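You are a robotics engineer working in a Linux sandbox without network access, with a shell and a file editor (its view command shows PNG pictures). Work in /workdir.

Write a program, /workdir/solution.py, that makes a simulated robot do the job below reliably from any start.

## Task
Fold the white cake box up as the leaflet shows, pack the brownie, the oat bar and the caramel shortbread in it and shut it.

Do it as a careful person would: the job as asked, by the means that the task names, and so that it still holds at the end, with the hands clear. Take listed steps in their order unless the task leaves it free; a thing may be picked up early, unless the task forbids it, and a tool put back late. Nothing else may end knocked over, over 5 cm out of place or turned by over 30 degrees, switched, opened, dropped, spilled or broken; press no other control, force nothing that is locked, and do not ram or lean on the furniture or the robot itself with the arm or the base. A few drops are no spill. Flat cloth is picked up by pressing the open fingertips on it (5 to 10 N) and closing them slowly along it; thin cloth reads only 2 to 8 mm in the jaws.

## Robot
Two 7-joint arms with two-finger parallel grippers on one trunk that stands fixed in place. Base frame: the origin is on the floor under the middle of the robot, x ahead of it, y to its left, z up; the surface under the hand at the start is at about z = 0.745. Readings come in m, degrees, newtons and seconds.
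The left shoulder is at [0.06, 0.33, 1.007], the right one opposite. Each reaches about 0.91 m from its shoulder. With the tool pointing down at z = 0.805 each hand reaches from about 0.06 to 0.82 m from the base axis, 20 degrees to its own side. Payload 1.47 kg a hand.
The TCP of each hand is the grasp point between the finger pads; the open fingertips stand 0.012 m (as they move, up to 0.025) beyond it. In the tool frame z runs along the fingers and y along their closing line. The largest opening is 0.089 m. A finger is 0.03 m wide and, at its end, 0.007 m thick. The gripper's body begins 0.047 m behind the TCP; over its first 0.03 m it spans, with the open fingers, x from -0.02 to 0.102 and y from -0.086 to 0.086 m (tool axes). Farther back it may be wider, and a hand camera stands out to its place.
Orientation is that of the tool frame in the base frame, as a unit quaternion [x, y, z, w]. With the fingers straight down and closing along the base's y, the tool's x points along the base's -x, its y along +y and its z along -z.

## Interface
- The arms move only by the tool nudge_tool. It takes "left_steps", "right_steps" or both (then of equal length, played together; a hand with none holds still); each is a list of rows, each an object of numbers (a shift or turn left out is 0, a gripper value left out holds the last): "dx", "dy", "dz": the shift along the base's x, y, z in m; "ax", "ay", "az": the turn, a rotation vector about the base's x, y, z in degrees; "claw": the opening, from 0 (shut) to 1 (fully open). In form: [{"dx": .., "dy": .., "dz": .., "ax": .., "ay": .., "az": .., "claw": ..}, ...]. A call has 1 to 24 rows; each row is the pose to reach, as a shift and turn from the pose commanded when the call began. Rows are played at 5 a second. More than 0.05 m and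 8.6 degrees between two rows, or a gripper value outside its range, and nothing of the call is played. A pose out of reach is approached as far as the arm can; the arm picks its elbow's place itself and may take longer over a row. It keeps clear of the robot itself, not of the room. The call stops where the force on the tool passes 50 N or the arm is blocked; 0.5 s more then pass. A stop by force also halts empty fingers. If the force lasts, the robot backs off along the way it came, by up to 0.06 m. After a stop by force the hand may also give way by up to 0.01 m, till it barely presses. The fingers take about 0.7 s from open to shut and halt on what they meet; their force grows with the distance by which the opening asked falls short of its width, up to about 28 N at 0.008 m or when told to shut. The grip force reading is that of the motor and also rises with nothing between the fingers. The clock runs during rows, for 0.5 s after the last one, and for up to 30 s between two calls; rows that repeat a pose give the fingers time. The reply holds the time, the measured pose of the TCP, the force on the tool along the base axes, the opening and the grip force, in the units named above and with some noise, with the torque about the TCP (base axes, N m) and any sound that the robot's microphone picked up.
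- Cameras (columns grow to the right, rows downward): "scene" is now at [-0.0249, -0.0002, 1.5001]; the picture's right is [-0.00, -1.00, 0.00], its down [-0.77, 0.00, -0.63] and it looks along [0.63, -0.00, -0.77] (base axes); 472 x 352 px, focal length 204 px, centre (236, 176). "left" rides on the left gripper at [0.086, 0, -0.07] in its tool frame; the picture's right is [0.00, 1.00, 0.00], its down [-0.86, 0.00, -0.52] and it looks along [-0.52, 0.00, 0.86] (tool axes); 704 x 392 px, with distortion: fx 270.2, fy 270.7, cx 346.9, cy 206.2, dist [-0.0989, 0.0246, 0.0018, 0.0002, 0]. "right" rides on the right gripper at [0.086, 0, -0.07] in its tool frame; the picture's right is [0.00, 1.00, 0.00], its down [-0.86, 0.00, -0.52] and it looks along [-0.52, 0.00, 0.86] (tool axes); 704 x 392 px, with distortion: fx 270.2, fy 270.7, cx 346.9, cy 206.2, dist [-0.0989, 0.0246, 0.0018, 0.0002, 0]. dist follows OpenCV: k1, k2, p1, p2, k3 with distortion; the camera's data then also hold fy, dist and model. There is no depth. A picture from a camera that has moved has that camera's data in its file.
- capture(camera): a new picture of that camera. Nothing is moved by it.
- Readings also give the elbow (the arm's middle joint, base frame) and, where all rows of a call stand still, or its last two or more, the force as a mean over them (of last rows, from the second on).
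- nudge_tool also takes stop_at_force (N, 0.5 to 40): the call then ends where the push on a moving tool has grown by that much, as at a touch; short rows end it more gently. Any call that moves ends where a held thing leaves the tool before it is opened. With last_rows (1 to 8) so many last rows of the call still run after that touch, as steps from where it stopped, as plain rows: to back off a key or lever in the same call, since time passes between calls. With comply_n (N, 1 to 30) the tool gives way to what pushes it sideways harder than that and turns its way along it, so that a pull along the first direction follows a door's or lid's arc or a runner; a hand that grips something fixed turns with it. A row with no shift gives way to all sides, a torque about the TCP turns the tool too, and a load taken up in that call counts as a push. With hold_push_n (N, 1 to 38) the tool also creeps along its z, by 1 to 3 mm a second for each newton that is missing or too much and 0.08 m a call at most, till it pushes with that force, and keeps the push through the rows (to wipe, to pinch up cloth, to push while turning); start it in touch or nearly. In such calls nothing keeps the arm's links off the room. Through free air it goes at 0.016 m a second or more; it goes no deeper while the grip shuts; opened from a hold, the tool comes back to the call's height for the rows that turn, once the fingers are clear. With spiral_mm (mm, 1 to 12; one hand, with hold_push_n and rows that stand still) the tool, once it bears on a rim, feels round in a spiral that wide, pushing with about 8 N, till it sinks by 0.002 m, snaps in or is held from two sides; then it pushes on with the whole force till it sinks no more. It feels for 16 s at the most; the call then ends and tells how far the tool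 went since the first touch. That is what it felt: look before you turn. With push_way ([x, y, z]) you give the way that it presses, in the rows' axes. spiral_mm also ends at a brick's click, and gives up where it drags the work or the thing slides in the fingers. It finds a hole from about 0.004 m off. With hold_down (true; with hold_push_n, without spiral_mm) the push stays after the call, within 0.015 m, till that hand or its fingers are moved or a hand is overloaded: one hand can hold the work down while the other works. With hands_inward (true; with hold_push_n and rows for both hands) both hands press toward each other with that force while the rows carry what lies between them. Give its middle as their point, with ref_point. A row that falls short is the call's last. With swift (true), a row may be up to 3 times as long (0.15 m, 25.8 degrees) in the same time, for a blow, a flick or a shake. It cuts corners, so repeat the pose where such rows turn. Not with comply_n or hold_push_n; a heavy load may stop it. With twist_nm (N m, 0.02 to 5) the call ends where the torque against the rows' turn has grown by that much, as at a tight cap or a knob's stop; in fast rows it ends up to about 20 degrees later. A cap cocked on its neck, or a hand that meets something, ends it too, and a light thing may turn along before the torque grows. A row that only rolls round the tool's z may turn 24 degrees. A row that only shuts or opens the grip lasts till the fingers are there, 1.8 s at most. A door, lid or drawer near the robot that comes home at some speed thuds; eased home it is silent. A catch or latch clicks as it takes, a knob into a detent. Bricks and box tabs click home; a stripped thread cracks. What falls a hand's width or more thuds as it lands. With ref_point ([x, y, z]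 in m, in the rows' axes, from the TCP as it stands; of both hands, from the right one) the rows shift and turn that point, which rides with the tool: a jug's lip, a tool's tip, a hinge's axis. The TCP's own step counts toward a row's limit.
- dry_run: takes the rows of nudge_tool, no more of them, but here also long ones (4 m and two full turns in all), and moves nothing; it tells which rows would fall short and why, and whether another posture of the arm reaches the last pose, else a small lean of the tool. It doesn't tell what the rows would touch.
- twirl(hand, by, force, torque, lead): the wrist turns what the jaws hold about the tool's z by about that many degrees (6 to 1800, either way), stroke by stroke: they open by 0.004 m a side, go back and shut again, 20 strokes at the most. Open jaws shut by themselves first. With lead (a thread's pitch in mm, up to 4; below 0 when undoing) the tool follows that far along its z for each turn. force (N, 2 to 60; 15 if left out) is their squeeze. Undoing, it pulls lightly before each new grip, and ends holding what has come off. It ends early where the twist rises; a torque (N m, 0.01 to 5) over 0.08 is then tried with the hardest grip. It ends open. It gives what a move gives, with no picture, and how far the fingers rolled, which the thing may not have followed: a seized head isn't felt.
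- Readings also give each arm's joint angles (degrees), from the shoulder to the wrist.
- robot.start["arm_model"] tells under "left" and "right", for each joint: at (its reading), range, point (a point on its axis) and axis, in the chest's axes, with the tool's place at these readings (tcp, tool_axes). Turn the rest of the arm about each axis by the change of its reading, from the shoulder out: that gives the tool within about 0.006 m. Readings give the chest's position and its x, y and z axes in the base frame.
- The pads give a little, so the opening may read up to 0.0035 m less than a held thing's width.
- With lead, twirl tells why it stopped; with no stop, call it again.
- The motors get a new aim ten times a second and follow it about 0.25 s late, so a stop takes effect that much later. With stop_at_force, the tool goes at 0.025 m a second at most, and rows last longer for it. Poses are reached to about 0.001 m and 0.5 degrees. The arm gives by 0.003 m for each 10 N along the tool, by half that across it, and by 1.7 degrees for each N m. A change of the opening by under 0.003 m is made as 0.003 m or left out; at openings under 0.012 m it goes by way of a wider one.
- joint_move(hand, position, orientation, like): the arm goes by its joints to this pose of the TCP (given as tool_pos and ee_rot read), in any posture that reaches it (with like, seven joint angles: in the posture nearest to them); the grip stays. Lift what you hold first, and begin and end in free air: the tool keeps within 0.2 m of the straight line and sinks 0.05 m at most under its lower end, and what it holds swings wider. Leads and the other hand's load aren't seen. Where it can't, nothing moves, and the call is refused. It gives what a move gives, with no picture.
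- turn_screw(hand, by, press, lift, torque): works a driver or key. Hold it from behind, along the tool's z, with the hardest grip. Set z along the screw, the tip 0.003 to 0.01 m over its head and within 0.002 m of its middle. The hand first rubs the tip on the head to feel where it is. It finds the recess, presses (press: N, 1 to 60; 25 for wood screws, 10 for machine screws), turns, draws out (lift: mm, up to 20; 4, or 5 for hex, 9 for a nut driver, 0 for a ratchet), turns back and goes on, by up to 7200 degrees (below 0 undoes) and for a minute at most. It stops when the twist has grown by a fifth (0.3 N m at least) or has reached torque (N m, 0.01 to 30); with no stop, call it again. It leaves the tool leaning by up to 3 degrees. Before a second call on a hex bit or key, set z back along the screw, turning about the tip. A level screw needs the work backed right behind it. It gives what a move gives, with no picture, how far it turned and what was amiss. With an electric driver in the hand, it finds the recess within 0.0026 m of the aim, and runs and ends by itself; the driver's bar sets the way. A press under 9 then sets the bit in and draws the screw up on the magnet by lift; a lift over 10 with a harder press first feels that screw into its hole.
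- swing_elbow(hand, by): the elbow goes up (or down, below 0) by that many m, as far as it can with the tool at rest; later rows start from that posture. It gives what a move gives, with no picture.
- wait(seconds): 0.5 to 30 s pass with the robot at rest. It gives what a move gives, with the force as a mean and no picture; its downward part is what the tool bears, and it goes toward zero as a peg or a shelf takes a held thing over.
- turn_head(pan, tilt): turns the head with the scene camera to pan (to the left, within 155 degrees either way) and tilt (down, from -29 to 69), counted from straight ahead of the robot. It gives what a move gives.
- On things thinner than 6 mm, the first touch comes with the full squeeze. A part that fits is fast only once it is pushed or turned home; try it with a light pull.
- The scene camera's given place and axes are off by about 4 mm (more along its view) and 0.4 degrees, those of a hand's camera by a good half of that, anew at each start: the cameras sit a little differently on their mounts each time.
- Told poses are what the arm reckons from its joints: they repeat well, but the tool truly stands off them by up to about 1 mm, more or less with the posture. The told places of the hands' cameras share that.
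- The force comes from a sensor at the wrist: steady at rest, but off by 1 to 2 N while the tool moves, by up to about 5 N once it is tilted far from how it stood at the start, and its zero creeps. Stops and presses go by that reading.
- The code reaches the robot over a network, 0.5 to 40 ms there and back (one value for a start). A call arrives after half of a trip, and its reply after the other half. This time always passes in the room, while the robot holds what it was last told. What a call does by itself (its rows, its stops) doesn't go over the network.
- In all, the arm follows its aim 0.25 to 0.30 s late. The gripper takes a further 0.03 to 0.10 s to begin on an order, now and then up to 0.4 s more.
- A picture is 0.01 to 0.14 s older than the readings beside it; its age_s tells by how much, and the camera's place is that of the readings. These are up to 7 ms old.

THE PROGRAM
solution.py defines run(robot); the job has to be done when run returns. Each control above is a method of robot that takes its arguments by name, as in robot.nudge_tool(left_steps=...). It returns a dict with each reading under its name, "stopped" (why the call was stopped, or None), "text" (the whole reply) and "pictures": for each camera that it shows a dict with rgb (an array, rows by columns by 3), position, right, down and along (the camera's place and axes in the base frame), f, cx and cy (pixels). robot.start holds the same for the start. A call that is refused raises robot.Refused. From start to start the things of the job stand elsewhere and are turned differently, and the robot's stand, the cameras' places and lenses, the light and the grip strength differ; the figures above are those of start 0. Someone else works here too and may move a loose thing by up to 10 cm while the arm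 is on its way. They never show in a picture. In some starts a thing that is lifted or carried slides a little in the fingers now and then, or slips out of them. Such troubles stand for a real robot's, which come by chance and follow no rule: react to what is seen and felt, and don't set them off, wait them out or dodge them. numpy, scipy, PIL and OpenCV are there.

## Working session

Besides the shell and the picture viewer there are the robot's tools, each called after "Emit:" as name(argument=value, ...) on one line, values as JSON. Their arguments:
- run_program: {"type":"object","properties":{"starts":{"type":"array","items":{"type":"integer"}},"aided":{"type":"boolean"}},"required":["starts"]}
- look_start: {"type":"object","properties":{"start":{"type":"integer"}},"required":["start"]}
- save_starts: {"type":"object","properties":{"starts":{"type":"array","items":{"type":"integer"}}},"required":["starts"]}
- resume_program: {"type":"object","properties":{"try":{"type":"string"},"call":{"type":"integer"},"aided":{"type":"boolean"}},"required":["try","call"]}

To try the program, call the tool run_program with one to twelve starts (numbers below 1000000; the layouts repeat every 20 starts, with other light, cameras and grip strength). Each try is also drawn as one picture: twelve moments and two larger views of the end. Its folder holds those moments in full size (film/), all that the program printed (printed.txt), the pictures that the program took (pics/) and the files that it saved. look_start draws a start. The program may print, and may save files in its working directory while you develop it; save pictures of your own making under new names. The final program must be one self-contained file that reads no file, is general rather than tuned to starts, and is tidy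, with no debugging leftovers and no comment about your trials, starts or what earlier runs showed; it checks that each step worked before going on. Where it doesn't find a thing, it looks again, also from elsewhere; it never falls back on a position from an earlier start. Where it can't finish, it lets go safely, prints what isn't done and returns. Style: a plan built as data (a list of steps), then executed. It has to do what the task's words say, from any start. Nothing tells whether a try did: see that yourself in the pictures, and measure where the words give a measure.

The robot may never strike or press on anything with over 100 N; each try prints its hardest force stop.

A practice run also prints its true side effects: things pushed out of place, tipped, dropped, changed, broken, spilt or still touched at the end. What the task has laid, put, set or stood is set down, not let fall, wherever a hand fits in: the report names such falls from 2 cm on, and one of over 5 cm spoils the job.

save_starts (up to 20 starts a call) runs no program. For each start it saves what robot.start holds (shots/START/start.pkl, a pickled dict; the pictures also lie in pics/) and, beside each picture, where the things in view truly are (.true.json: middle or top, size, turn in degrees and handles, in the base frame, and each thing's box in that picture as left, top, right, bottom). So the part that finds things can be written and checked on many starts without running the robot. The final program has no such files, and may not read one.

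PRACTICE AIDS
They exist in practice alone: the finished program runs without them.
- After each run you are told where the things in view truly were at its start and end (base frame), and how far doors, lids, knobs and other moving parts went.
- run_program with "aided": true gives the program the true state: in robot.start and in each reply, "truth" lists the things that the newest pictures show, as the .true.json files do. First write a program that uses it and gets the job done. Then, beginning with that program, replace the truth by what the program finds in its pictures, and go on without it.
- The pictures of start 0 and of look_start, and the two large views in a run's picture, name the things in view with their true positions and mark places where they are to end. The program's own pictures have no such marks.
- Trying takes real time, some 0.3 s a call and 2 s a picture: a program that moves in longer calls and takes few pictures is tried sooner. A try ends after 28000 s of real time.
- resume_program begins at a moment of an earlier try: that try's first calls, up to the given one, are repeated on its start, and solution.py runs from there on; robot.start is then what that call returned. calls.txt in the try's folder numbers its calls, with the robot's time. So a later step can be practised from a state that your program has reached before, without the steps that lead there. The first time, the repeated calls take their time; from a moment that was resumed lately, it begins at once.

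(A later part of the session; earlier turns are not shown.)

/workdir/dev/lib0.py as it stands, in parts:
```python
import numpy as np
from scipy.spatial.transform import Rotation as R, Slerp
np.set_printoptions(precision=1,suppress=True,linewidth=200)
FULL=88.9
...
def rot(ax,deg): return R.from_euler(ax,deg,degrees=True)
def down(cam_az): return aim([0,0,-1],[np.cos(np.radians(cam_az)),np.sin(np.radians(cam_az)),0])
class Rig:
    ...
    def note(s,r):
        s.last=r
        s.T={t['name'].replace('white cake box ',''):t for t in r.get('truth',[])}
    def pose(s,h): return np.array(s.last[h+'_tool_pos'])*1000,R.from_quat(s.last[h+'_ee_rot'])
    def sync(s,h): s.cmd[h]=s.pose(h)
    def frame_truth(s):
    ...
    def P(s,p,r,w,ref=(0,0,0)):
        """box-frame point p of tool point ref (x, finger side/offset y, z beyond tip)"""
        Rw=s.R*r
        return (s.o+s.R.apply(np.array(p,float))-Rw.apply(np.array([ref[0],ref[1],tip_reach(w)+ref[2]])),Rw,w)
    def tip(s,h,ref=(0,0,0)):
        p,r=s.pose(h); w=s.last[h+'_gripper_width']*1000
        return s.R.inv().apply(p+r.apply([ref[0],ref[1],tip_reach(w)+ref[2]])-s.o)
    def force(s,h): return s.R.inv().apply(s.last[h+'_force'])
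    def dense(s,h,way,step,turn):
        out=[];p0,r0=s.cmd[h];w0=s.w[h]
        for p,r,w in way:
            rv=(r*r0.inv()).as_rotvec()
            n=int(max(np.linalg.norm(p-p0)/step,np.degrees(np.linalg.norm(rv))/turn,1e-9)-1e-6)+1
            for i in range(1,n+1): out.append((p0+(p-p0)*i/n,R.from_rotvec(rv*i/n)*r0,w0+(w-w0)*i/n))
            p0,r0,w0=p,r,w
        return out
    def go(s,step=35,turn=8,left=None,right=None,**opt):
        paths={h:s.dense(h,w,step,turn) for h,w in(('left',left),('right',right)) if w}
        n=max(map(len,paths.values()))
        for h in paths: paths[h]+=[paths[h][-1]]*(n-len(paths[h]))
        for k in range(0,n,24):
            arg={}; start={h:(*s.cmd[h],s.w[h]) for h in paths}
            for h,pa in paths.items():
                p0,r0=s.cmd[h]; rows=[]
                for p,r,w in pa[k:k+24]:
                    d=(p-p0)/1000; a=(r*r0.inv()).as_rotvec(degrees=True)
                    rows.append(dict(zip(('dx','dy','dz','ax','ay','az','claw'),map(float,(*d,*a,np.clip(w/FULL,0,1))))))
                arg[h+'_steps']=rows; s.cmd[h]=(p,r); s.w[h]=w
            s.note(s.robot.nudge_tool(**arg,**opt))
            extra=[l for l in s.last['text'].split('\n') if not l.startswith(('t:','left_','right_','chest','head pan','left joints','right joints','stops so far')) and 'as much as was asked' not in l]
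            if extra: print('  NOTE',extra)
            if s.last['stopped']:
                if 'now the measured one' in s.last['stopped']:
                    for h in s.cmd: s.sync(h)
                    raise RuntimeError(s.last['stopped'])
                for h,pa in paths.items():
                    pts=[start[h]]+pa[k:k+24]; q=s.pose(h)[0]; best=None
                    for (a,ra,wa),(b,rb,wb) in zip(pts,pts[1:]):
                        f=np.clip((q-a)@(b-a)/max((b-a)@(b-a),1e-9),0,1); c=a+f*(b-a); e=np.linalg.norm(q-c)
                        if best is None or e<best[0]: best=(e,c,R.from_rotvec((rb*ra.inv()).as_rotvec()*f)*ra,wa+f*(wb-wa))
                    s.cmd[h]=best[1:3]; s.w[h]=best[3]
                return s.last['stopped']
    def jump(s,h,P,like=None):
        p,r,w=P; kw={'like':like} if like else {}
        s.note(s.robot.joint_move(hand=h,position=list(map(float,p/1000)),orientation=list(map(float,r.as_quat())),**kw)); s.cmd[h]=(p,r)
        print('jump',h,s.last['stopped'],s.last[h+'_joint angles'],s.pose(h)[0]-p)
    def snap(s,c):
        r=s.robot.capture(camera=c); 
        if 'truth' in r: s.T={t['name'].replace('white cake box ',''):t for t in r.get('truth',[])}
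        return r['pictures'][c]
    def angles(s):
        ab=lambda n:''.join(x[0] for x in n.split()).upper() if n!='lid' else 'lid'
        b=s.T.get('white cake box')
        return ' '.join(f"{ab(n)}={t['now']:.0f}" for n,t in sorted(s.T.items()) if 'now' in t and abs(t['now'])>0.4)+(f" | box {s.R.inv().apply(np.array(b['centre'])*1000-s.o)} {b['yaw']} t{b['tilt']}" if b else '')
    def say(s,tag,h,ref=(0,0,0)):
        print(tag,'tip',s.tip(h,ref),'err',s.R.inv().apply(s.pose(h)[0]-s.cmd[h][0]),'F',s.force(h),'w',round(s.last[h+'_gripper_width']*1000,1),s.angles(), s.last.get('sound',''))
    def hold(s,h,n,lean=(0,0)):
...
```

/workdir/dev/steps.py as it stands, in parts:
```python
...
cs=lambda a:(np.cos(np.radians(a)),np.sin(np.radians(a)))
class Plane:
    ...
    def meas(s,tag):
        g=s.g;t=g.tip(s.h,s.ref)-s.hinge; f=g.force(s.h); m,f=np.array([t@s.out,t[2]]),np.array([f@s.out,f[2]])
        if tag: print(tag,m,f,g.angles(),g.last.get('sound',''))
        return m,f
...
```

View /workdir/view/a.png

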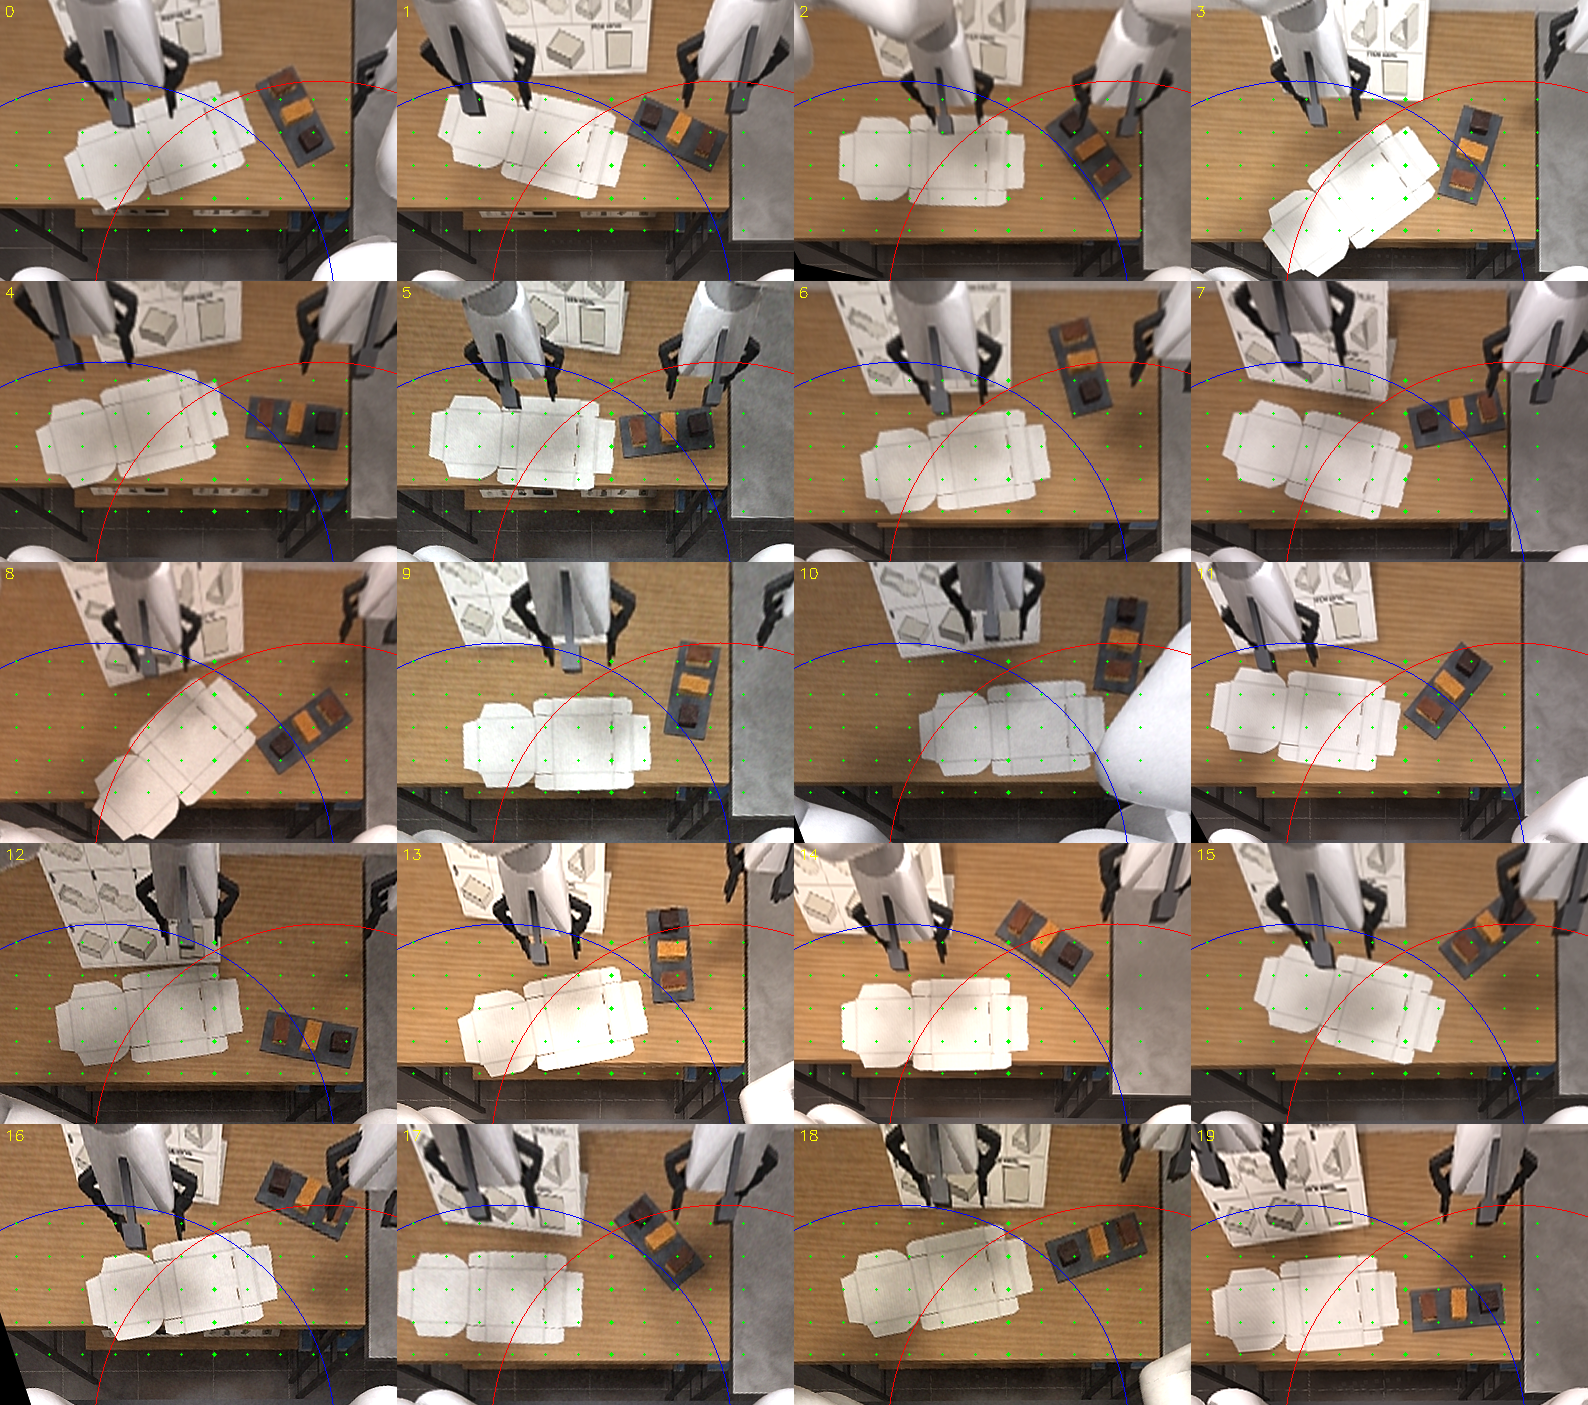

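```bash
cd /workdir; cat > dev/e4.py <<'E'
def run(robot):
    g=Rig(robot); g.snap('right'); g.snap('scene'); g.frame_truth(); g.w['left']=0
    print(g.last['text'][:100])
    p=Plane(g,'left',(86.5,20),(1,0),rot('y',1.5)*down(0),0,(-15,0,0))
    def wait(t):
        g.note(robot.wait(seconds=t))
    for t in (0.5,2,10): wait(t); p.meas(f'wait {t}')
    p.go([(12,38),(45,38)],step=5); 
    for t in (0.5,2,10): wait(t); p.meas(f' free wait {t}')
    def push(a):
        pts=[]
        for b in range(60,a+1,10):
            c,s=cs(b); L=40
            pts.append((L*c+1.5*s,1.5+L*s-1.5*c))
        p.go([(45,30)]+pts,step=10); wait(0.5); p.meas(f'to {a}')
        p.go(pts[::-1][1:4],step=10); wait(0.5); p.meas(f'   back 30')
        p.go(pts[::-1][4:]+[(45,30)],step=10); wait(0.5); p.meas(f'   free')
    for a in (110,130,150,160,170,180): push(a)
E
cat dev/lib0.py dev/steps.py dev/e4.py > solution.py
```

```text
(no output)
```

Emit:
resume_program(try="011_start2", call=23, aided=true)

```text
start 2: the program ran to its end; ended at 127 s after 45 calls; force stops 0; side effects: cake box is still touched; picture: runs/012_start2/film.png
truly, at the start (base frame, m): white cake box middle [0.518, 0.152, 0.746], turned -1.0 degrees; brownie middle [0.614, -0.191, 0.765], turned 131.0 degrees; white cake box inside top [0.518, 0.153, 0.748], turned -1.0 degrees; oat bar middle [0.542, -0.245, 0.764], turned 124.0 degrees; caramel shortbread middle [0.469, -0.298, 0.764], turned 129.0 degrees; white cake box left side middle [0.406, 0.154, 0.746], turned to 0.0 degrees (shut 90.0, open 0.0); white cake box left front ear middle [0.403, 0.036, 0.746], turned to -0.0 degrees (shut 90.0, open 0.0); white cake box front wall middle [0.515, 0.034, 0.746], turned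 to -0.0 degrees (shut 90.0, open 0.0); white cake box wall top middle [0.515, 0.005, 0.746], turned to -0.0 degrees (shut 90.0, open 0.0); white cake box inner wall middle [0.514, -0.023, 0.746], turned to 0.0 degrees (shut 90.0, open 0.0); white cake box left back ear middle [0.408, 0.271, 0.746], turned to 0.0 degrees (shut 90.0, open 0.0); white cake box back wall middle [0.52, 0.269, 0.746], turned to -0.0 degrees (shut 90.0, open 0.0); white cake box right side middle [0.63, 0.149, 0.746], turned to 0.0 degrees (shut 90.0, open 0.0); serving slate middle [0.542, -0.245, 0.749], turned 127.0 degrees; white cake box right front ear middle [0.627, 0.032, 0.746], turned to -0.0 degrees (shut 90.0, open 0.0); white cake box right back ear middle [0.632, 0.266, 0.746], turned to 0.0 degrees (shut 90.0, open 0.0)
truly, at the end (base frame, m): white cake box middle [0.519, 0.153, 0.746], turned -1.0 degrees; brownie middle [0.614, -0.191, 0.765], turned 131.0 degrees; white cake box inside top [0.519, 0.155, 0.748], turned -1.0 degrees; oat bar middle [0.542, -0.245, 0.764], turned 124.0 degrees; caramel shortbread middle [0.469, -0.298, 0.764], turned 129.0 degrees; white cake box right side middle [0.605, 0.152, 0.772], turned to 90.2 degrees (shut 90.0, open 0.0); white cake box front wall middle [0.517, 0.036, 0.747], turned to 0.0 degrees (shut 90.0, open 0.0); white cake box right back ear middle [0.624, 0.263, 0.772], turned to -36.5 degrees (shut 90.0, open 0.0); white cake box left side middle [0.407, 0.155, 0.747], turned to 0.1 degrees (shut 90.0, open 0.0); white cake box wall top middle [0.517, 0.007, 0.747], turned to -0.0 degrees (shut 90.0, open 0.0); white cake box right front ear middle [0.621, 0.04, 0.772], turned to -36.5 degrees (shut 90.0, open 0.0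); white cake box back wall middle [0.52, 0.271, 0.747], turned to 0.1 degrees (shut 90.0, open 0.0); white cake box left front ear middle [0.405, 0.037, 0.747], turned to 0.0 degrees (shut 90.0, open 0.0); white cake box inner wall middle [0.517, -0.021, 0.747], turned to -0.0 degrees (shut 90.0, open 0.0); white cake box left back ear middle [0.408, 0.271, 0.747], turned to 0.1 degrees (shut 90.0, open 0.0); cake box leaflet middle [0.856, 0.161, 0.878], turned -94.0 degrees
truly, parts that move: white cake box left side turns from 90 (shut) to 0 (open) degrees: 0 at the start, 0 to 0.1 on the way, 0.1 at the end; white cake box left front ear turns from 90 (shut) to 0 (open) degrees: -0 at the start, -0 to -0 on the way, 0 at the end; white cake box front wall turns from 90 (shut) to 0 (open) degrees: -0 at the start, -0 to -0 on the way, 0 at the end; white cake box wall top turns from 90 (shut) to 0 (open) degrees: -0 at the start, -0 to -0 on the way, -0 at the end; white cake box inner wall turns from 90 (shut) to 0 (open) degrees: 0 at the start, 0 to 0 on the way, -0 at the end; white cake box left back ear turns from 90 (shut) to 0 (open) degrees: 0 at the start, 0 to 0.1 on the way, 0.1 at the end; white cake box back wall turns from 90 (shut) to 0 (open) degrees: -0 at the start, -0 to 0.1 on the way, 0.1 at the end; white cake box right side turns from 90 (shut) to 0 (open) degrees: 0 at the start, 0 to 160.4 on the way, 90.2 at the end
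frame [517.8 152.8 745. ] -0.64
t: 39.0
left_tool_pos: [0.6334, 0.1705, 0.8062]
left_ee_rot: [1.0, -0.008, -0.013, 0.001]
left_force
wait 0.5 [13.2 37.2] [ 1.5 -0.4] RS=76 | box [0.2 0.2 1. ] -1.0 t0 
wait 2 [13.2 37.2] [1.6 0. ] RS=76 | box [0.2 0.2 1. ] -1.0 t0 
wait 10 [13.2 37.3] [1.7 0. ] RS=76 | box [0.2 0.2 1. ] -1.0 t0 
 free wait 0.5 [43.9 38.5] [-0.2 -0.1] RS=54 | box [0.2 0.2 1. ] -1.0 t0 
 free wait 2 [43.9 38.4] [-0.1  0. ] RS=54 | box [0.2 0.2 1. ] -1.0 t0 
 free wait 10 [43.9 38.4] [-0.1  0.2] RS=54 | box [0.2 0.2 1. ] -1.0 t0 
to 110 [-11.8  40.8] [3.8 0.2] RS=109 | box [0.2 0.2 1. ] -1.0 t0 
   back 30 [ 7.5 40.2] [ 0.9 -0.5] RS=84 | box [0.2 0.2 1. ] -1.0 t0 
   free [44.1 30. ] [0.  0.2] RS=58 | box [0.2 0.2 1. ] -1.0 t0 
to 130 [-23.3  35.2] [3.8 1.2] RS=127 | box [0.2 0.2 1. ] -1.0 t0 
   back 30 [-5.9 41.7] [2.1 1.4] RS=101 | box [1.2 0.2 1. ] -1.0 t0 
   free [43.8 30.3] [0.1 0. ] RS=67 | box [1.2 0.2 1. ] -1.0 t0 
to 150 [-30.1  28.7] [6.6 5.6] RBE=-11 RFE=-11 RS=140 | box [1.2 0.2 1. ] -1.0 t0 
   back 30 [-19.1  37.7] [1.6 2.3] RBE=-1 RFE=-1 RS=120 | box [1.2 0.2 1. ] -1.0 t0 
   free [44.1 30.4] [-0.1  0.2] RBE=-1 RFE=-1 RS=76 | box [1.2 0.2 1. ] -1.0 t0 
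to 160 [-32.4  26.3] [ 4.9 11.4] RBE=-22 RFE=-22 RS=145 | box [1.2 0.2 1. ] -1.0 t0 
   back 30 [-25.4  34. ] [1.8 2.4] RBE=-7 RFE=-7 RS=131 | box [1.2 0.2 1. ] -1.0 t0 
   free [43.9 30. ] [-0.   0.2] RBE=-7 RFE=-7 RS=81 | box [1.2 0.2 1. ] -1.0 t0 
to 170 [-34.6  22.3] [ 1.5 17.1] RBE=-42 RFE=-42 RS=151 | box [1.2 0.2 1. ] -1.0 t0 
   back 30 [-30.7  29.2] [1.8 1.9] RBE=-21 RFE=-21 RS=140 | box [1.2 0.2 1. ] -1.0 t0 
   free [44.  30.1] [ 0.1 -0.2] RBE=-21 RFE=-21 RS=85 | box [1.2 0.2 1. ] -1.0 t0 
to 180 [-35.9  15.3] [ 0.8 18.5] RBE=-76 RFE=-76 RS=160 | box [1.2 0.2 1. ] -1.0 t0 
   back 30 [-34.1  23.9] [2.  2.7] RBE=-47 RFE=-47 RS=149 | box [1.2 0.2 1. ] -1.0 t0 
   free [44.  29.9] [-0.   0.1] RBE=-36 RFE=-36 RS=90 | box [1.2 0.2 1. ] -1.0 t0
```

```bash
cd /workdir
cat > dev/e5.py <<'E'
def run(robot):
    g=Rig(robot); g.snap('right'); g.snap('left'); g.frame_truth(); g.w['left']=0
    print(g.last['text'])
    p=Plane(g,'left',(-86.5,0),(-1,0),rot('y',-1.5)*down(180),0,(-15,0,0))
    m,f=p.meas('start'); g.say('hold','right')
    g.cmd['left']=(g.cmd['left'][0]+g.R.apply([f[0]/2,0,0]),g.cmd['left'][1])
    for i in range(14):
        pp,r=g.cmd['left']
        g.go(left=[(pp+g.R.apply([0.1*i/2,0,1.0]),r,0)])
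        p.meas(f'up {i}'); g.say('    hold','right'); print('      ',g.last['right_moment'],g.last['left_moment'],g.last['right_grasp_force'])
E
cat dev/lib0.py dev/steps.py dev/e5.py > solution.py
```

```text
(no output)
```

Emit:
resume_program(try="011_start2", call=35, aided=true)

```text
start 2: the program ran to its end; ended at 70 s after 16 calls; force stops 0; side effects: cake box is still touched; cake box left side is still touched; picture: runs/013_start2/film.png
truly, at the start (base frame, m): white cake box middle [0.518, 0.152, 0.746], turned -1.0 degrees; brownie middle [0.614, -0.191, 0.765], turned 131.0 degrees; white cake box inside top [0.518, 0.153, 0.748], turned -1.0 degrees; oat bar middle [0.542, -0.245, 0.764], turned 124.0 degrees; caramel shortbread middle [0.469, -0.298, 0.764], turned 129.0 degrees; white cake box left side middle [0.406, 0.154, 0.746], turned to 0.0 degrees (shut 90.0, open 0.0); white cake box left front ear middle [0.403, 0.036, 0.746], turned to -0.0 degrees (shut 90.0, open 0.0); white cake box front wall middle [0.515, 0.034, 0.746], turned to -0.0 degrees (shut 90.0, open 0.0); white cake box wall top middle [0.515, 0.005, 0.746], turned to -0.0 degrees (shut 90.0, open 0.0); white cake box inner wall middle [0.514, -0.023, 0.746], turned to 0.0 degrees (shut 90.0, open 0.0); white cake box left back ear middle [0.408, 0.271, 0.746], turned to 0.0 degrees (shut 90.0, open 0.0); white cake box back wall middle [0.52, 0.269, 0.746], turned to -0.0 degrees (shut 90.0, open 0.0); white cake box right side middle [0.63, 0.149, 0.746], turned to 0.0 degrees (shut 90.0, open 0.0); serving slate middle [0.542, -0.245, 0.749], turned 127.0 degrees; white cake box right front ear middle [0.627, 0.032, 0.746], turned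 to -0.0 degrees (shut 90.0, open 0.0); white cake box right back ear middle [0.632, 0.266, 0.746], turned to 0.0 degrees (shut 90.0, open 0.0)
truly, at the end (base frame, m): white cake box middle [0.522, 0.153, 0.746], turned -1.0 degrees; brownie middle [0.614, -0.191, 0.765], turned 131.0 degrees; white cake box inside top [0.522, 0.154, 0.748], turned -1.0 degrees; oat bar middle [0.542, -0.245, 0.764], turned 124.0 degrees; caramel shortbread middle [0.469, -0.298, 0.764], turned 129.0 degrees; white cake box left side middle [0.411, 0.155, 0.753], turned to 14.6 degrees (shut 90.0, open 0.0); white cake box front wall middle [0.519, 0.035, 0.746], turned to 0.0 degrees (shut 90.0, open 0.0); white cake box right side middle [0.624, 0.15, 0.767], turned to 54.0 degrees (shut 90.0, open 0.0); white cake box wall top middle [0.519, 0.006, 0.747], turned to -0.0 degrees (shut 90.0, open 0.0); white cake box left front ear middle [0.408, 0.038, 0.753], turned to 0.1 degrees (shut 90.0, open 0.0); white cake box left back ear middle [0.414, 0.272, 0.753], turned to 0.1 degrees (shut 90.0, open 0.0); white cake box right front ear middle [0.621, 0.033, 0.767], turned to 0.0 degrees (shut 90.0, open 0.0); white cake box back wall middle [0.525, 0.27, 0.746], turned to 0.1 degrees (shut 90.0, open 0.0); white cake box inner wall middle [0.518, -0.022, 0.747], turned to -0.0 degrees (shut 90.0, open 0.0); white cake box left lid wing middle [0.425, 0.387, 0.747], turned to 0.0 degrees (shut 90.0, open 0.0); white cake box lid middle [0.527, 0.382, 0.747], turned to -0.0 degrees (shut 90.0, open 0.0)
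truly, parts that move: white cake box left side turns from 90 (shut) to 0 (open) degrees: 0 at the start, 0 to 14.6 on the way, 14.6 at the end; white cake box left front ear turns from 90 (shut) to 0 (open) degrees: -0 at the start, -0 to 0.1 on the way, 0.1 at the end; white cake box front wall turns from 90 (shut) to 0 (open) degrees: -0 at the start, -0 to -0 on the way, 0 at the end; white cake box wall top turns from 90 (shut) to 0 (open) degrees: -0 at the start, -0 to -0 on the way, -0 at the end; white cake box inner wall turns from 90 (shut) to 0 (open) degrees: 0 at the start, 0 to 0 on the way, -0 at the end; white cake box left back ear turns from 90 (shut) to 0 (open) degrees: 0 at the start, 0 to 0.1 on the way, 0.1 at the end; white cake box back wall turns from 90 (shut) to 0 (open) degrees: -0 at the start, -0 to 0.1 on the way, 0.1 at the end; white cake box right side turns from 90 (shut) to 0 (open) degrees: 0 at the start, 0 to 76.3 on the way, 54 at the end
S=5 RS=54 | box [0.6 0.4 1. ] -1.0 t0 
       [-0.15, -0.04, -0.2] [-0.03, 0.24, -0.02] 7.5
up 4 [50.1  5.7] [10.9 -1. ] LS=6 RS=54 | box [0.6 0.4 1. ] -1.0 t0 
    hold tip [ -0.4 -14.7   7.7] err [0.4 0.  0. ] F [ 1.8  1.4 26.3] w 43.5 LS=6 RS=54 | box [0.6 0.4 1. ] -1.0 t0 
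       [-0.12, -0.07, -0.21] [0.01, 0.26, -0.02] 8.3
up 5 [50.   6.9] [10.7 -1.4] LS=7 RS=54 | box [0.6 0.4 1. ] -1.0 t0 
    hold tip [ -0.4 -14.7   7.7] err [0.4 0.  0. ] F [ 1.6  1.3 26.5] w 43.5 LS=7 RS=54 | box [0.6 0.4 1. ] -1.0 t0 
       [-0.14, -0.06, -0.2] [-0.01, 0.3, -0.01] 7.4
up 6 [49.7  7.1] [12.5 -1.3] LS=7 RS=54 | box [0.6 0.4 1. ] -1.0 t0 
    hold tip [ -0.3 -14.7   7.7] err [0.5 0.  0. ] F [ 1.9  1.4 26.4] w 43.5 LS=7 RS=54 | box [0.6 0.4 1. ] -1.0 t0 
       [-0.14, -0.06, -0.2] [0.02, 0.33, -0.01] 7.7
up 7 [49.2  7.8] [12.5 -1. ] LS=9 RS=54 | box [0.6 0.4 1. ] -1.0 t0 
    hold tip [ -0.2 -14.8   7.6] err [ 0.6 -0.1 -0.1] F [ 2.   1.5 26.3] w 43.5 LS=9 RS=54 | box [0.6 0.4 1. ] -1.0 t0 
       [-0.14, -0.08, -0.22] [0.04, 0.31, 0.0] 7.8
up 8 [49.3  9.3] [12.1 -1.4] LS=10 RS=54 | box [0.6 0.4 1. ] -1.0 t0 
    hold tip [ -0.2 -14.8   7.6] err [ 0.6 -0.1 -0.1] F [ 2.1  1.4 26.3] w 43.5 LS=10 RS=54 | box [0.6 0.4 1. ] -1.0 t0 
       [-0.13, -0.07, -0.21] [0.0, 0.35, 0.0] 7.4
up 9 [49.   9.9] [12.3 -1.6] LS=11 RS=54 | box [0.6 0.4 1. ] -1.0 t0 
    hold tip [ -0.1 -14.8   7.6] err [ 0.7 -0.1 -0.1] F [ 2.2  1.4 26.3] w 43.5 LS=11 RS=54 | box [0.6 0.4 1. ] -1.0 t0 
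       [-0.13, -0.07, -0.21] [0.03, 0.3, -0.01] 7.9
up 10 [48.7 11. ] [12.  -1.6] LS=12 RS=54 | box [0.6 0.4 1. ] -1.0 t0 
    hold tip [ -0.1 -14.8   7.6] err [ 0.7 -0.1 -0.1] F [ 2.2  1.4 26.3] w 43.5 LS=12 RS=54 | box [0.6 0.4 1. ] -1.0 t0 
       [-0.13, -0.07, -0.21] [0.01, 0.33, 0.0] 7.9
up 11 [48.4 12. ] [12. -2.] LS=13 RS=54 | box [0.6 0.4 1. ] -1.0 t0 
    hold tip [  0.  -14.8   7.6] err [ 0.8 -0.1 -0.1] F [ 2.2  1.5 26.2] w 43.5 LS=13 RS=54 | box [0.6 0.4 1. ] -1.0 t0 
       [-0.13, -0.09, -0.22] [-0.03, 0.32, 0.0] 8.5
up 12 [47.9 12.7] [12.7 -2. ] LS=14 RS=54 | box [1.6 0.4 1. ] -1.0 t0 
    hold tip [  0.3 -14.7   7.5] err [ 1.1 -0.1 -0.2] F [ 2.6  1.  26.8] w 43.5 LS=14 RS=54 | box [1.6 0.4 1. ] -1.0 t0 
       [-0.16, -0.07, -0.18] [0.0, 0.35, 0.0] 8.0
up 13 [47.5 13.2] [13.6 -1.7] LS=15 RS=54 | box [1.6 0.4 1. ] -1.0 t0 
    hold tip [  0.4 -14.8   7.5] err [ 1.1 -0.1 -0.2] F [ 3.   1.2 26.8] w 43.5 LS=15 RS=54 | box [1.6 0.4 1. ] -1.0 t0 
       [-0.12, -0.13, -0.2] [0.02, 0.36, 0.0] 8.4
```

```bash
cd /workdir; cat > dev/steps.py <<'E'
UP=np.array([0,0,1.])
cs=lambda a:(np.cos(np.radians(a)),np.sin(np.radians(a)))
class Plane:
    def __init__(s,g,h,hinge,out,r,w,ref):
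        s.g,s.h,s.hinge,s.out,s.r,s.w,s.ref=g,h,np.array([*hinge,0.]),np.array([*out,0.]),r,w,ref
    def at(s,d,z): return s.g.P(s.hinge+s.out*d+UP*z,s.r,s.w,s.ref)
    def go(s,pts,**k): return s.g.go(**{s.h:[s.at(*p) for p in pts]},**k)
    def meas(s,tag):
        g=s.g;t=g.tip(s.h,s.ref)-s.hinge; f=g.force(s.h); m,f=np.array([t@s.out,t[2]]),np.array([f@s.out,f[2]])
        if tag: print(tag,m,f,g.angles(),g.last.get('sound',''))
        return m,f
def lift(p,L0,N=14,angles=(20,40),gap=6):
    p.go([(L0+gap,70),(L0+gap,5)])
    p.go([(L0+gap,-3)],step=1.5,stop_at_force=1.5)
    z0=p.meas('')[0][1]
    c=np.array([L0-N/3,z0-0.5*N/14]); p.go([(L0+gap,z0),c],step=1.5)
    for i in range(3):
        m,f=p.meas('')
        c+=[-(N-f[0])/2.0,(z0-m[1])+max(0,f[1]-1)/3.5]; p.go([c],step=1)
    m,f=p.meas('loaded'); off=c-m; L=m[0]
    def arc(a):
        c,s=cs(a); return np.array([(L+off[0])*c-off[1]*s,z0+(L+off[0])*s+off[1]*c])
    a0=0
    for a in angles:
        p.go([arc(b) for b in np.linspace(a0,a,5)[1:]],step=L0/25); m,f=p.meas(f'arc {a}'); a0=a
    p.go([(L0+gap,m[1]-6)],step=5); return p.meas('released')
def raise_(p,L0,a0,below=12,pre=3):
    p.go([(L0+6,2),(L0*cs(a0)[0]-pre,2)],step=4); p.meas('under')
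    pts=[]
    for a in range(a0+8,91,10):
        c,s=cs(a); pts.append((L0*c+1.5*s-pre,min(L0-below,2+L0*(s-cs(a0)[1]))))
    p.go(pts[:3],step=L0/13); p.meas('push'); p.go(pts[3:],step=L0/8); p.meas('push')
def overfold(p,rad,end,back=90):
    pts=[]
    for a in list(range(100,end,10))+[end]:
        c,s=cs(a); pts.append((rad*c+1.5*s,1.5+rad*s-1.5*c))
    p.go(pts,step=8); p.meas('over')
    p.go(pts[::-1][1:]+[(25,rad),(25,rad+45)],step=15); p.meas(' free')
def side(g,h,sx,r,y=20):
    p=Plane(g,h,(sx*86.5,y),(sx,0),r,0,(-15,0,0))
    lift(p,51.5); raise_(p,51.5,12); overfold(p,40,152)
def ear(g,h,sx,sy,r,end=150,z=16,rad=42,lean=3):
    # swing the ear at corner (sx,sy) inward with the shut finger's corner
    pts=[]
    for a in [-22]+list(range(0,end,10))+[end]:
        c,s=cs(a); d=np.array([-sx*s,sy*c,0]); n=np.array([sx*c,sy*s,0])
        nt=r.inv().apply(n)
        corner=r.apply([-15*np.clip(nt[0]*5,-1,1),-7*np.clip(nt[1]*5,-1,1),0])
        q=np.array([sx*(86.5+lean),sy*88.2,z])+d*rad+n*1.5-corner
        pts.append(g.P(q,r,0))
    up=lambda P:(P[0]+UP*70,P[1],P[2])
    g.go(**{h:[up(pts[0]),pts[0]]})
    g.go(**{h:pts[1:11]},step=10); g.say('ear',h)
    g.go(**{h:pts[11:]},step=10); g.say('ear',h)
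    g.go(**{h:pts[::-1][1:9]+[up(pts[-9])]}); g.say('ear free',h)
def pin(g,h,xy,n=26,lean=20):
    r=rot('x',lean)*down(-90) if h=='right' else rot('x',-lean)*down(90)
    g.go(**{h:[g.P([*xy,100],r,40),g.P([*xy,15],r,40)]})
    g.go(**{h:[g.P([*xy,7],r,40)]},step=2); g.hold(h,n); g.snap(h); g.frame_truth()
    return r
E
cat > dev/e6.py <<'E'
def run(robot):
    g=Rig(robot); g.frame_truth()
    rL=down(0); rR=down(-90)
    g.jump('right',g.P([0,-200,200],rR,FULL),like=[30,20,0,90,0,70,130])
    g.jump('left',g.P([0,150,200],rL,FULL),like=[20,20,0,90,0,70,0])
    g.snap('right'); g.snap('left'); g.frame_truth()
    g.go(left=[g.P([140,80,100],rL,0)])
    rH=pin(g,'right',(0,-15))
    side(g,'left',1,rot('y',1.5)*rL)
    g.go(left=[g.P([50,200,120],down(90),40)],right=[g.P([0,-15,100],rH,40),g.P([-60,-160,120],down(0),0),g.P([-150,-160,120],down(90),0),g.P([-160,-100,120],down(180),0)])
    rH=pin(g,'left',(0,15))
    side(g,'right',-1,rot('y',-1.5)*down(180),y=-20)
    g.go(right=[g.P([-130,-130,100],down(90),0),g.P([-130,-130,100],down(0),0),g.P([-130,-130,100],rR,0)])
    g.go(left=[g.P([0,15,30],rH,40),g.P([0,60,30],rH,40)]); pin(g,'left',(0,60),18)
    ear(g,'right',-1,-1,rR); g.snap('left'); ear(g,'right',1,-1,rR); g.snap('left')
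    g.go(right=[g.P([0,-200,100],rR,0)]); g.snap('right'); g.say('end','left')
E
python3 - <<'E'
s=open('/workdir/dev/lib0.py').read()
s=s.replace("""            if s.last['stopped']:
                if 'now the""","""            if any('short' in l or 'reach' in l for l in extra): raise RuntimeError(extra)
            if s.last['stopped']:
                if 'now the""")
open('/workdir/dev/lib0.py','w').write(s)
E
cat dev/lib0.py dev/steps.py dev/e6.py > solution.py
```

```text
(no output)
```

Emit:
run_program(starts=[2], aided=true)

```text
start 2: the program crashed; ended at 48 s after 26 calls; force stops 0; side effects: none; picture: runs/014_start2/film.png
truly, at the start (base frame, m): white cake box middle [0.518, 0.152, 0.746], turned -1.0 degrees; brownie middle [0.614, -0.191, 0.765], turned 131.0 degrees; white cake box inside top [0.518, 0.153, 0.748], turned -1.0 degrees; oat bar middle [0.542, -0.245, 0.764], turned 124.0 degrees; caramel shortbread middle [0.469, -0.298, 0.764], turned 129.0 degrees; white cake box left side middle [0.406, 0.154, 0.746], turned to 0.0 degrees (shut 90.0, open 0.0); white cake box left front ear middle [0.403, 0.036, 0.746], turned to -0.0 degrees (shut 90.0, open 0.0); white cake box front wall middle [0.515, 0.034, 0.746], turned to -0.0 degrees (shut 90.0, open 0.0); white cake box wall top middle [0.515, 0.005, 0.746], turned to -0.0 degrees (shut 90.0, open 0.0); white cake box inner wall middle [0.514, -0.023, 0.746], turned to 0.0 degrees (shut 90.0, open 0.0); white cake box left back ear middle [0.408, 0.271, 0.746], turned to 0.0 degrees (shut 90.0, open 0.0); white cake box back wall middle [0.52, 0.269, 0.746], turned to -0.0 degrees (shut 90.0, open 0.0); white cake box right side middle [0.63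, 0.149, 0.746], turned to 0.0 degrees (shut 90.0, open 0.0); serving slate middle [0.542, -0.245, 0.749], turned 127.0 degrees; white cake box right front ear middle [0.627, 0.032, 0.746], turned to -0.0 degrees (shut 90.0, open 0.0); white cake box right back ear middle [0.632, 0.266, 0.746], turned to 0.0 degrees (shut 90.0, open 0.0)
truly, at the end (base frame, m): white cake box middle [0.515, 0.15, 0.747], turned -1.0 degrees; brownie middle [0.614, -0.191, 0.765], turned 131.0 degrees; white cake box inside top [0.515, 0.152, 0.748], turned -1.0 degrees; oat bar middle [0.542, -0.245, 0.764], turned 124.0 degrees; caramel shortbread middle [0.469, -0.298, 0.764], turned 129.0 degrees; white cake box right back ear middle [0.612, 0.265, 0.77], turned to -0.9 degrees (shut 90.0, open 0.0); white cake box right side middle [0.61, 0.149, 0.771], turned to 70.8 degrees (shut 90.0, open 0.0); white cake box front wall middle [0.514, 0.033, 0.747], turned to -0.0 degrees (shut 90.0, open 0.0); white cake box left side middle [0.403, 0.152, 0.747], turned to 0.1 degrees (shut 90.0, open 0.0); white cake box right front ear middle [0.609, 0.031, 0.77], turned to -0.9 degrees (shut 90.0, open 0.0); white cake box wall top middle [0.513, 0.004, 0.747], turned to -0.0 degrees (shut 90.0, open 0.0); white cake box back wall middle [0.517, 0.267, 0.747], turned to 0.0 degrees (shut 90.0, open 0.0); white cake box left front ear middle [0.402, 0.034, 0.747], turned to 0.0 degrees (shut 90.0, open 0.0); white cake box inner wall middle [0.513, -0.025, 0.747], turned to -0.0 degrees (shut 90.0, open 0.0); white cake box left back ear middle [0.405, 0.268, 0.747], turned to 0.1 degrees (shut 90.0, open 0.0); white cake box right lid wing middle [0.62, 0.381, 0.747], turned to 0.0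 degrees (shut 90.0, open 0.0)
truly, parts that move: white cake box left side turns from 90 (shut) to 0 (open) degrees: 0 at the start, 0 to 0.1 on the way, 0.1 at the end; white cake box left front ear turns from 90 (shut) to 0 (open) degrees: -0 at the start, -0 to -0 on the way, 0 at the end; white cake box front wall turns from 90 (shut) to 0 (open) degrees: -0 at the start, -0 to -0 on the way, -0 at the end; white cake box wall top turns from 90 (shut) to 0 (open) degrees: -0 at the start, -0 to -0 on the way, -0 at the end; white cake box inner wall turns from 90 (shut) to 0 (open) degrees: 0 at the start, 0 to 0 on the way, -0 at the end; white cake box left back ear turns from 90 (shut) to 0 (open) degrees: 0 at the start, 0 to 0.1 on the way, 0.1 at the end; white cake box back wall turns from 90 (shut) to 0 (open) degrees: -0 at the start, -0 to 0.1 on the way, 0 at the end; white cake box right side turns from 90 (shut) to 0 (open) degrees: 0 at the start, 0 to 137.7 on the way, 70.8 at the end
frame [517.8 151.6 745. ] -1.13
jump right None [36.9, 12.9, -5.6, 102.5, 1.4, 64.9, 121.7] [ 0.1 -0.4  0.3]
jump left None [9.8, -0.7, -6.4, 119.3, 0.1, 61.6, 2.2] [0.2 0.4 0.2]
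frame [518.  151.6 745. ] -1.24
 hold tip [  0.7 -13.6   7.9] err [0.4 1.3 0.6] F [-2.9 -1.7 26.2] w 42.9  | box [1.  0.4 1. ] -1.0 t0 
frame [518.8 152.4 745. ] -1.13
loaded [49.5  1.4] [13.2  0.2] RS=1 | box [-0.8  0.6  1. ] -1.0 t0 
arc 20 [47.4 12.7] [13.5 -2. ] RS=14 | box [-1.8  0.6  1. ] -1.0 t0 
arc 40 [41.  27.9] [11.   1.1] RS=32 | box [-1.8  0.6  1. ] -1.0 t0 
released [57.6 21.3] [ 0.1 -0.3] RS=11 | box [-1.8  0.6  1. ] -1.0 t0 
under [48.1  1.4] [0.8 0. ] RS=11 | box [-1.8  0.6  1. ] -1.0 t0 
push [38.7 23.2] [ 5.2 -2.1] RS=38 | box [-1.8  0.6  1. ] -1.0 t0 
push [ 0.6 40.6] [4.4 1.4] RS=88 | box [-1.8  0.6  1. ] -1.0 t0 
over [-29.7  28.3] [3.  9.1] RBE=-5 RFE=-5 RS=138 | box [-1.8  0.6  1. ] -1.0 t0 
 free [24.9 83.6] [ 0.3 -0.1] RBE=-1 RFE=-1 RS=71 | box [-1.8  0.6  1. ] -1.0 t0 
  NOTE ['stopped in row 3 (right hand): the held thing left the tool; the commanded pose is now the measured one']
Traceback (most recent call last):
  File "solution.py", line 168, in run
    g.go(left=[g.P([50,200,120],down(90),40)],right=[g.P([0,-15,100],rH,40),g.P([-60,-160,120],down(0),0),g.P([-150,-160,120],down(90),0),g.P([-160,-100,120],down(180),0)])
    ~~~~^^^^^^^^^^^^^^^^^^^^^^^^^^^^^^^^^^^^^^^^^^^^^^^^^^^^^^^^^^^^^^^^^^^^^^^^^^^^^^^^^^^^^^^^^^^^^^^^^^^^^^^^^^^^^^^^^^^^^^^^^^^^^^^^^^^^^^^^^^^^^^^^^^^^^^^^^^^^^^^^^^^^
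  File "solution.py", line 69, in go
    raise RuntimeError(s.last['stopped'])
RuntimeError: stopped in row 3 (right hand): the held thing left the tool; the commanded pose is now the measured one
```

```bash
cd /workdir; python3 - <<'E'
s=open('/workdir/dev/lib0.py').read()
a=s.index("    def go(s,step=35"); b=s.index("    def jump(")
s=s[:a]+'''    def go(s,step=35,turn=8,left=None,right=None,**opt):
        paths={h:s.dense(h,w,step,turn) for h,w in(('left',left),('right',right)) if w}
        n=max(map(len,paths.values()))
        for h in paths: paths[h]+=[paths[h][-1]]*(n-len(paths[h]))
        k=0
        while k<n:
            arg={}; start={h:(*s.cmd[h],s.w[h]) for h in paths}
            for h,pa in paths.items():
                p0,r0=s.cmd[h]; rows=[]
                for p,r,w in pa[k:k+24]:
                    d=(p-p0)/1000; a=(r*r0.inv()).as_rotvec(degrees=True)
                    rows.append(dict(zip(('dx','dy','dz','ax','ay','az','claw'),map(float,(*d,*a,np.clip(w/FULL,0,1))))))
                arg[h+'_steps']=rows; s.cmd[h]=(p,r); s.w[h]=w
            s.note(s.robot.nudge_tool(**arg,**opt))
            extra=[l for l in s.last['text'].split('\\n') if not l.startswith(('t:','left_','right_','chest','head pan','left joints','right joints','stops so far')) and 'as much as was asked' not in l]
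            if extra: print('  NOTE',extra)
            if any('short' in l or 'reach' in l for l in extra): raise RuntimeError(extra)
            why=s.last['stopped']
            if not why: k+=24; continue
            if 'left the tool' in why:
                for h in paths: s.sync(h)
                rest={h:pa[k+int(re.search(r'row (\\d+)',why)[1])-1:] for h,pa in paths.items()}
                return s.go(step,turn,**rest,**opt)
            if 'now the measured one' in why:
                for h in s.cmd: s.sync(h)
                raise RuntimeError(why)
            for h,pa in paths.items():
                pts=[start[h]]+pa[k:k+24]; q=s.pose(h)[0]; best=None
                for (a,ra,wa),(b,rb,wb) in zip(pts,pts[1:]):
                    f=np.clip((q-a)@(b-a)/max((b-a)@(b-a),1e-9),0,1); c=a+f*(b-a); e=np.linalg.norm(q-c)
                    if best is None or e<best[0]: best=(e,c,R.from_rotvec((rb*ra.inv()).as_rotvec()*f)*ra,wa+f*(wb-wa))
                s.cmd[h]=best[1:3]; s.w[h]=best[3]
            return why
'''+s[b:]
s=s.replace("import numpy as np\n","import re\nimport numpy as np\n",1)
open('/workdir/dev/lib0.py','w').write(s)
s=open('/workdir/dev/steps.py').read()
s=s.replace("overfold(p,40,152)","overfold(p,40,158)")
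open('/workdir/dev/steps.py','w').write(s)
E
cat dev/lib0.py dev/steps.py dev/e6.py > solution.py
```

```text
(no output)
```

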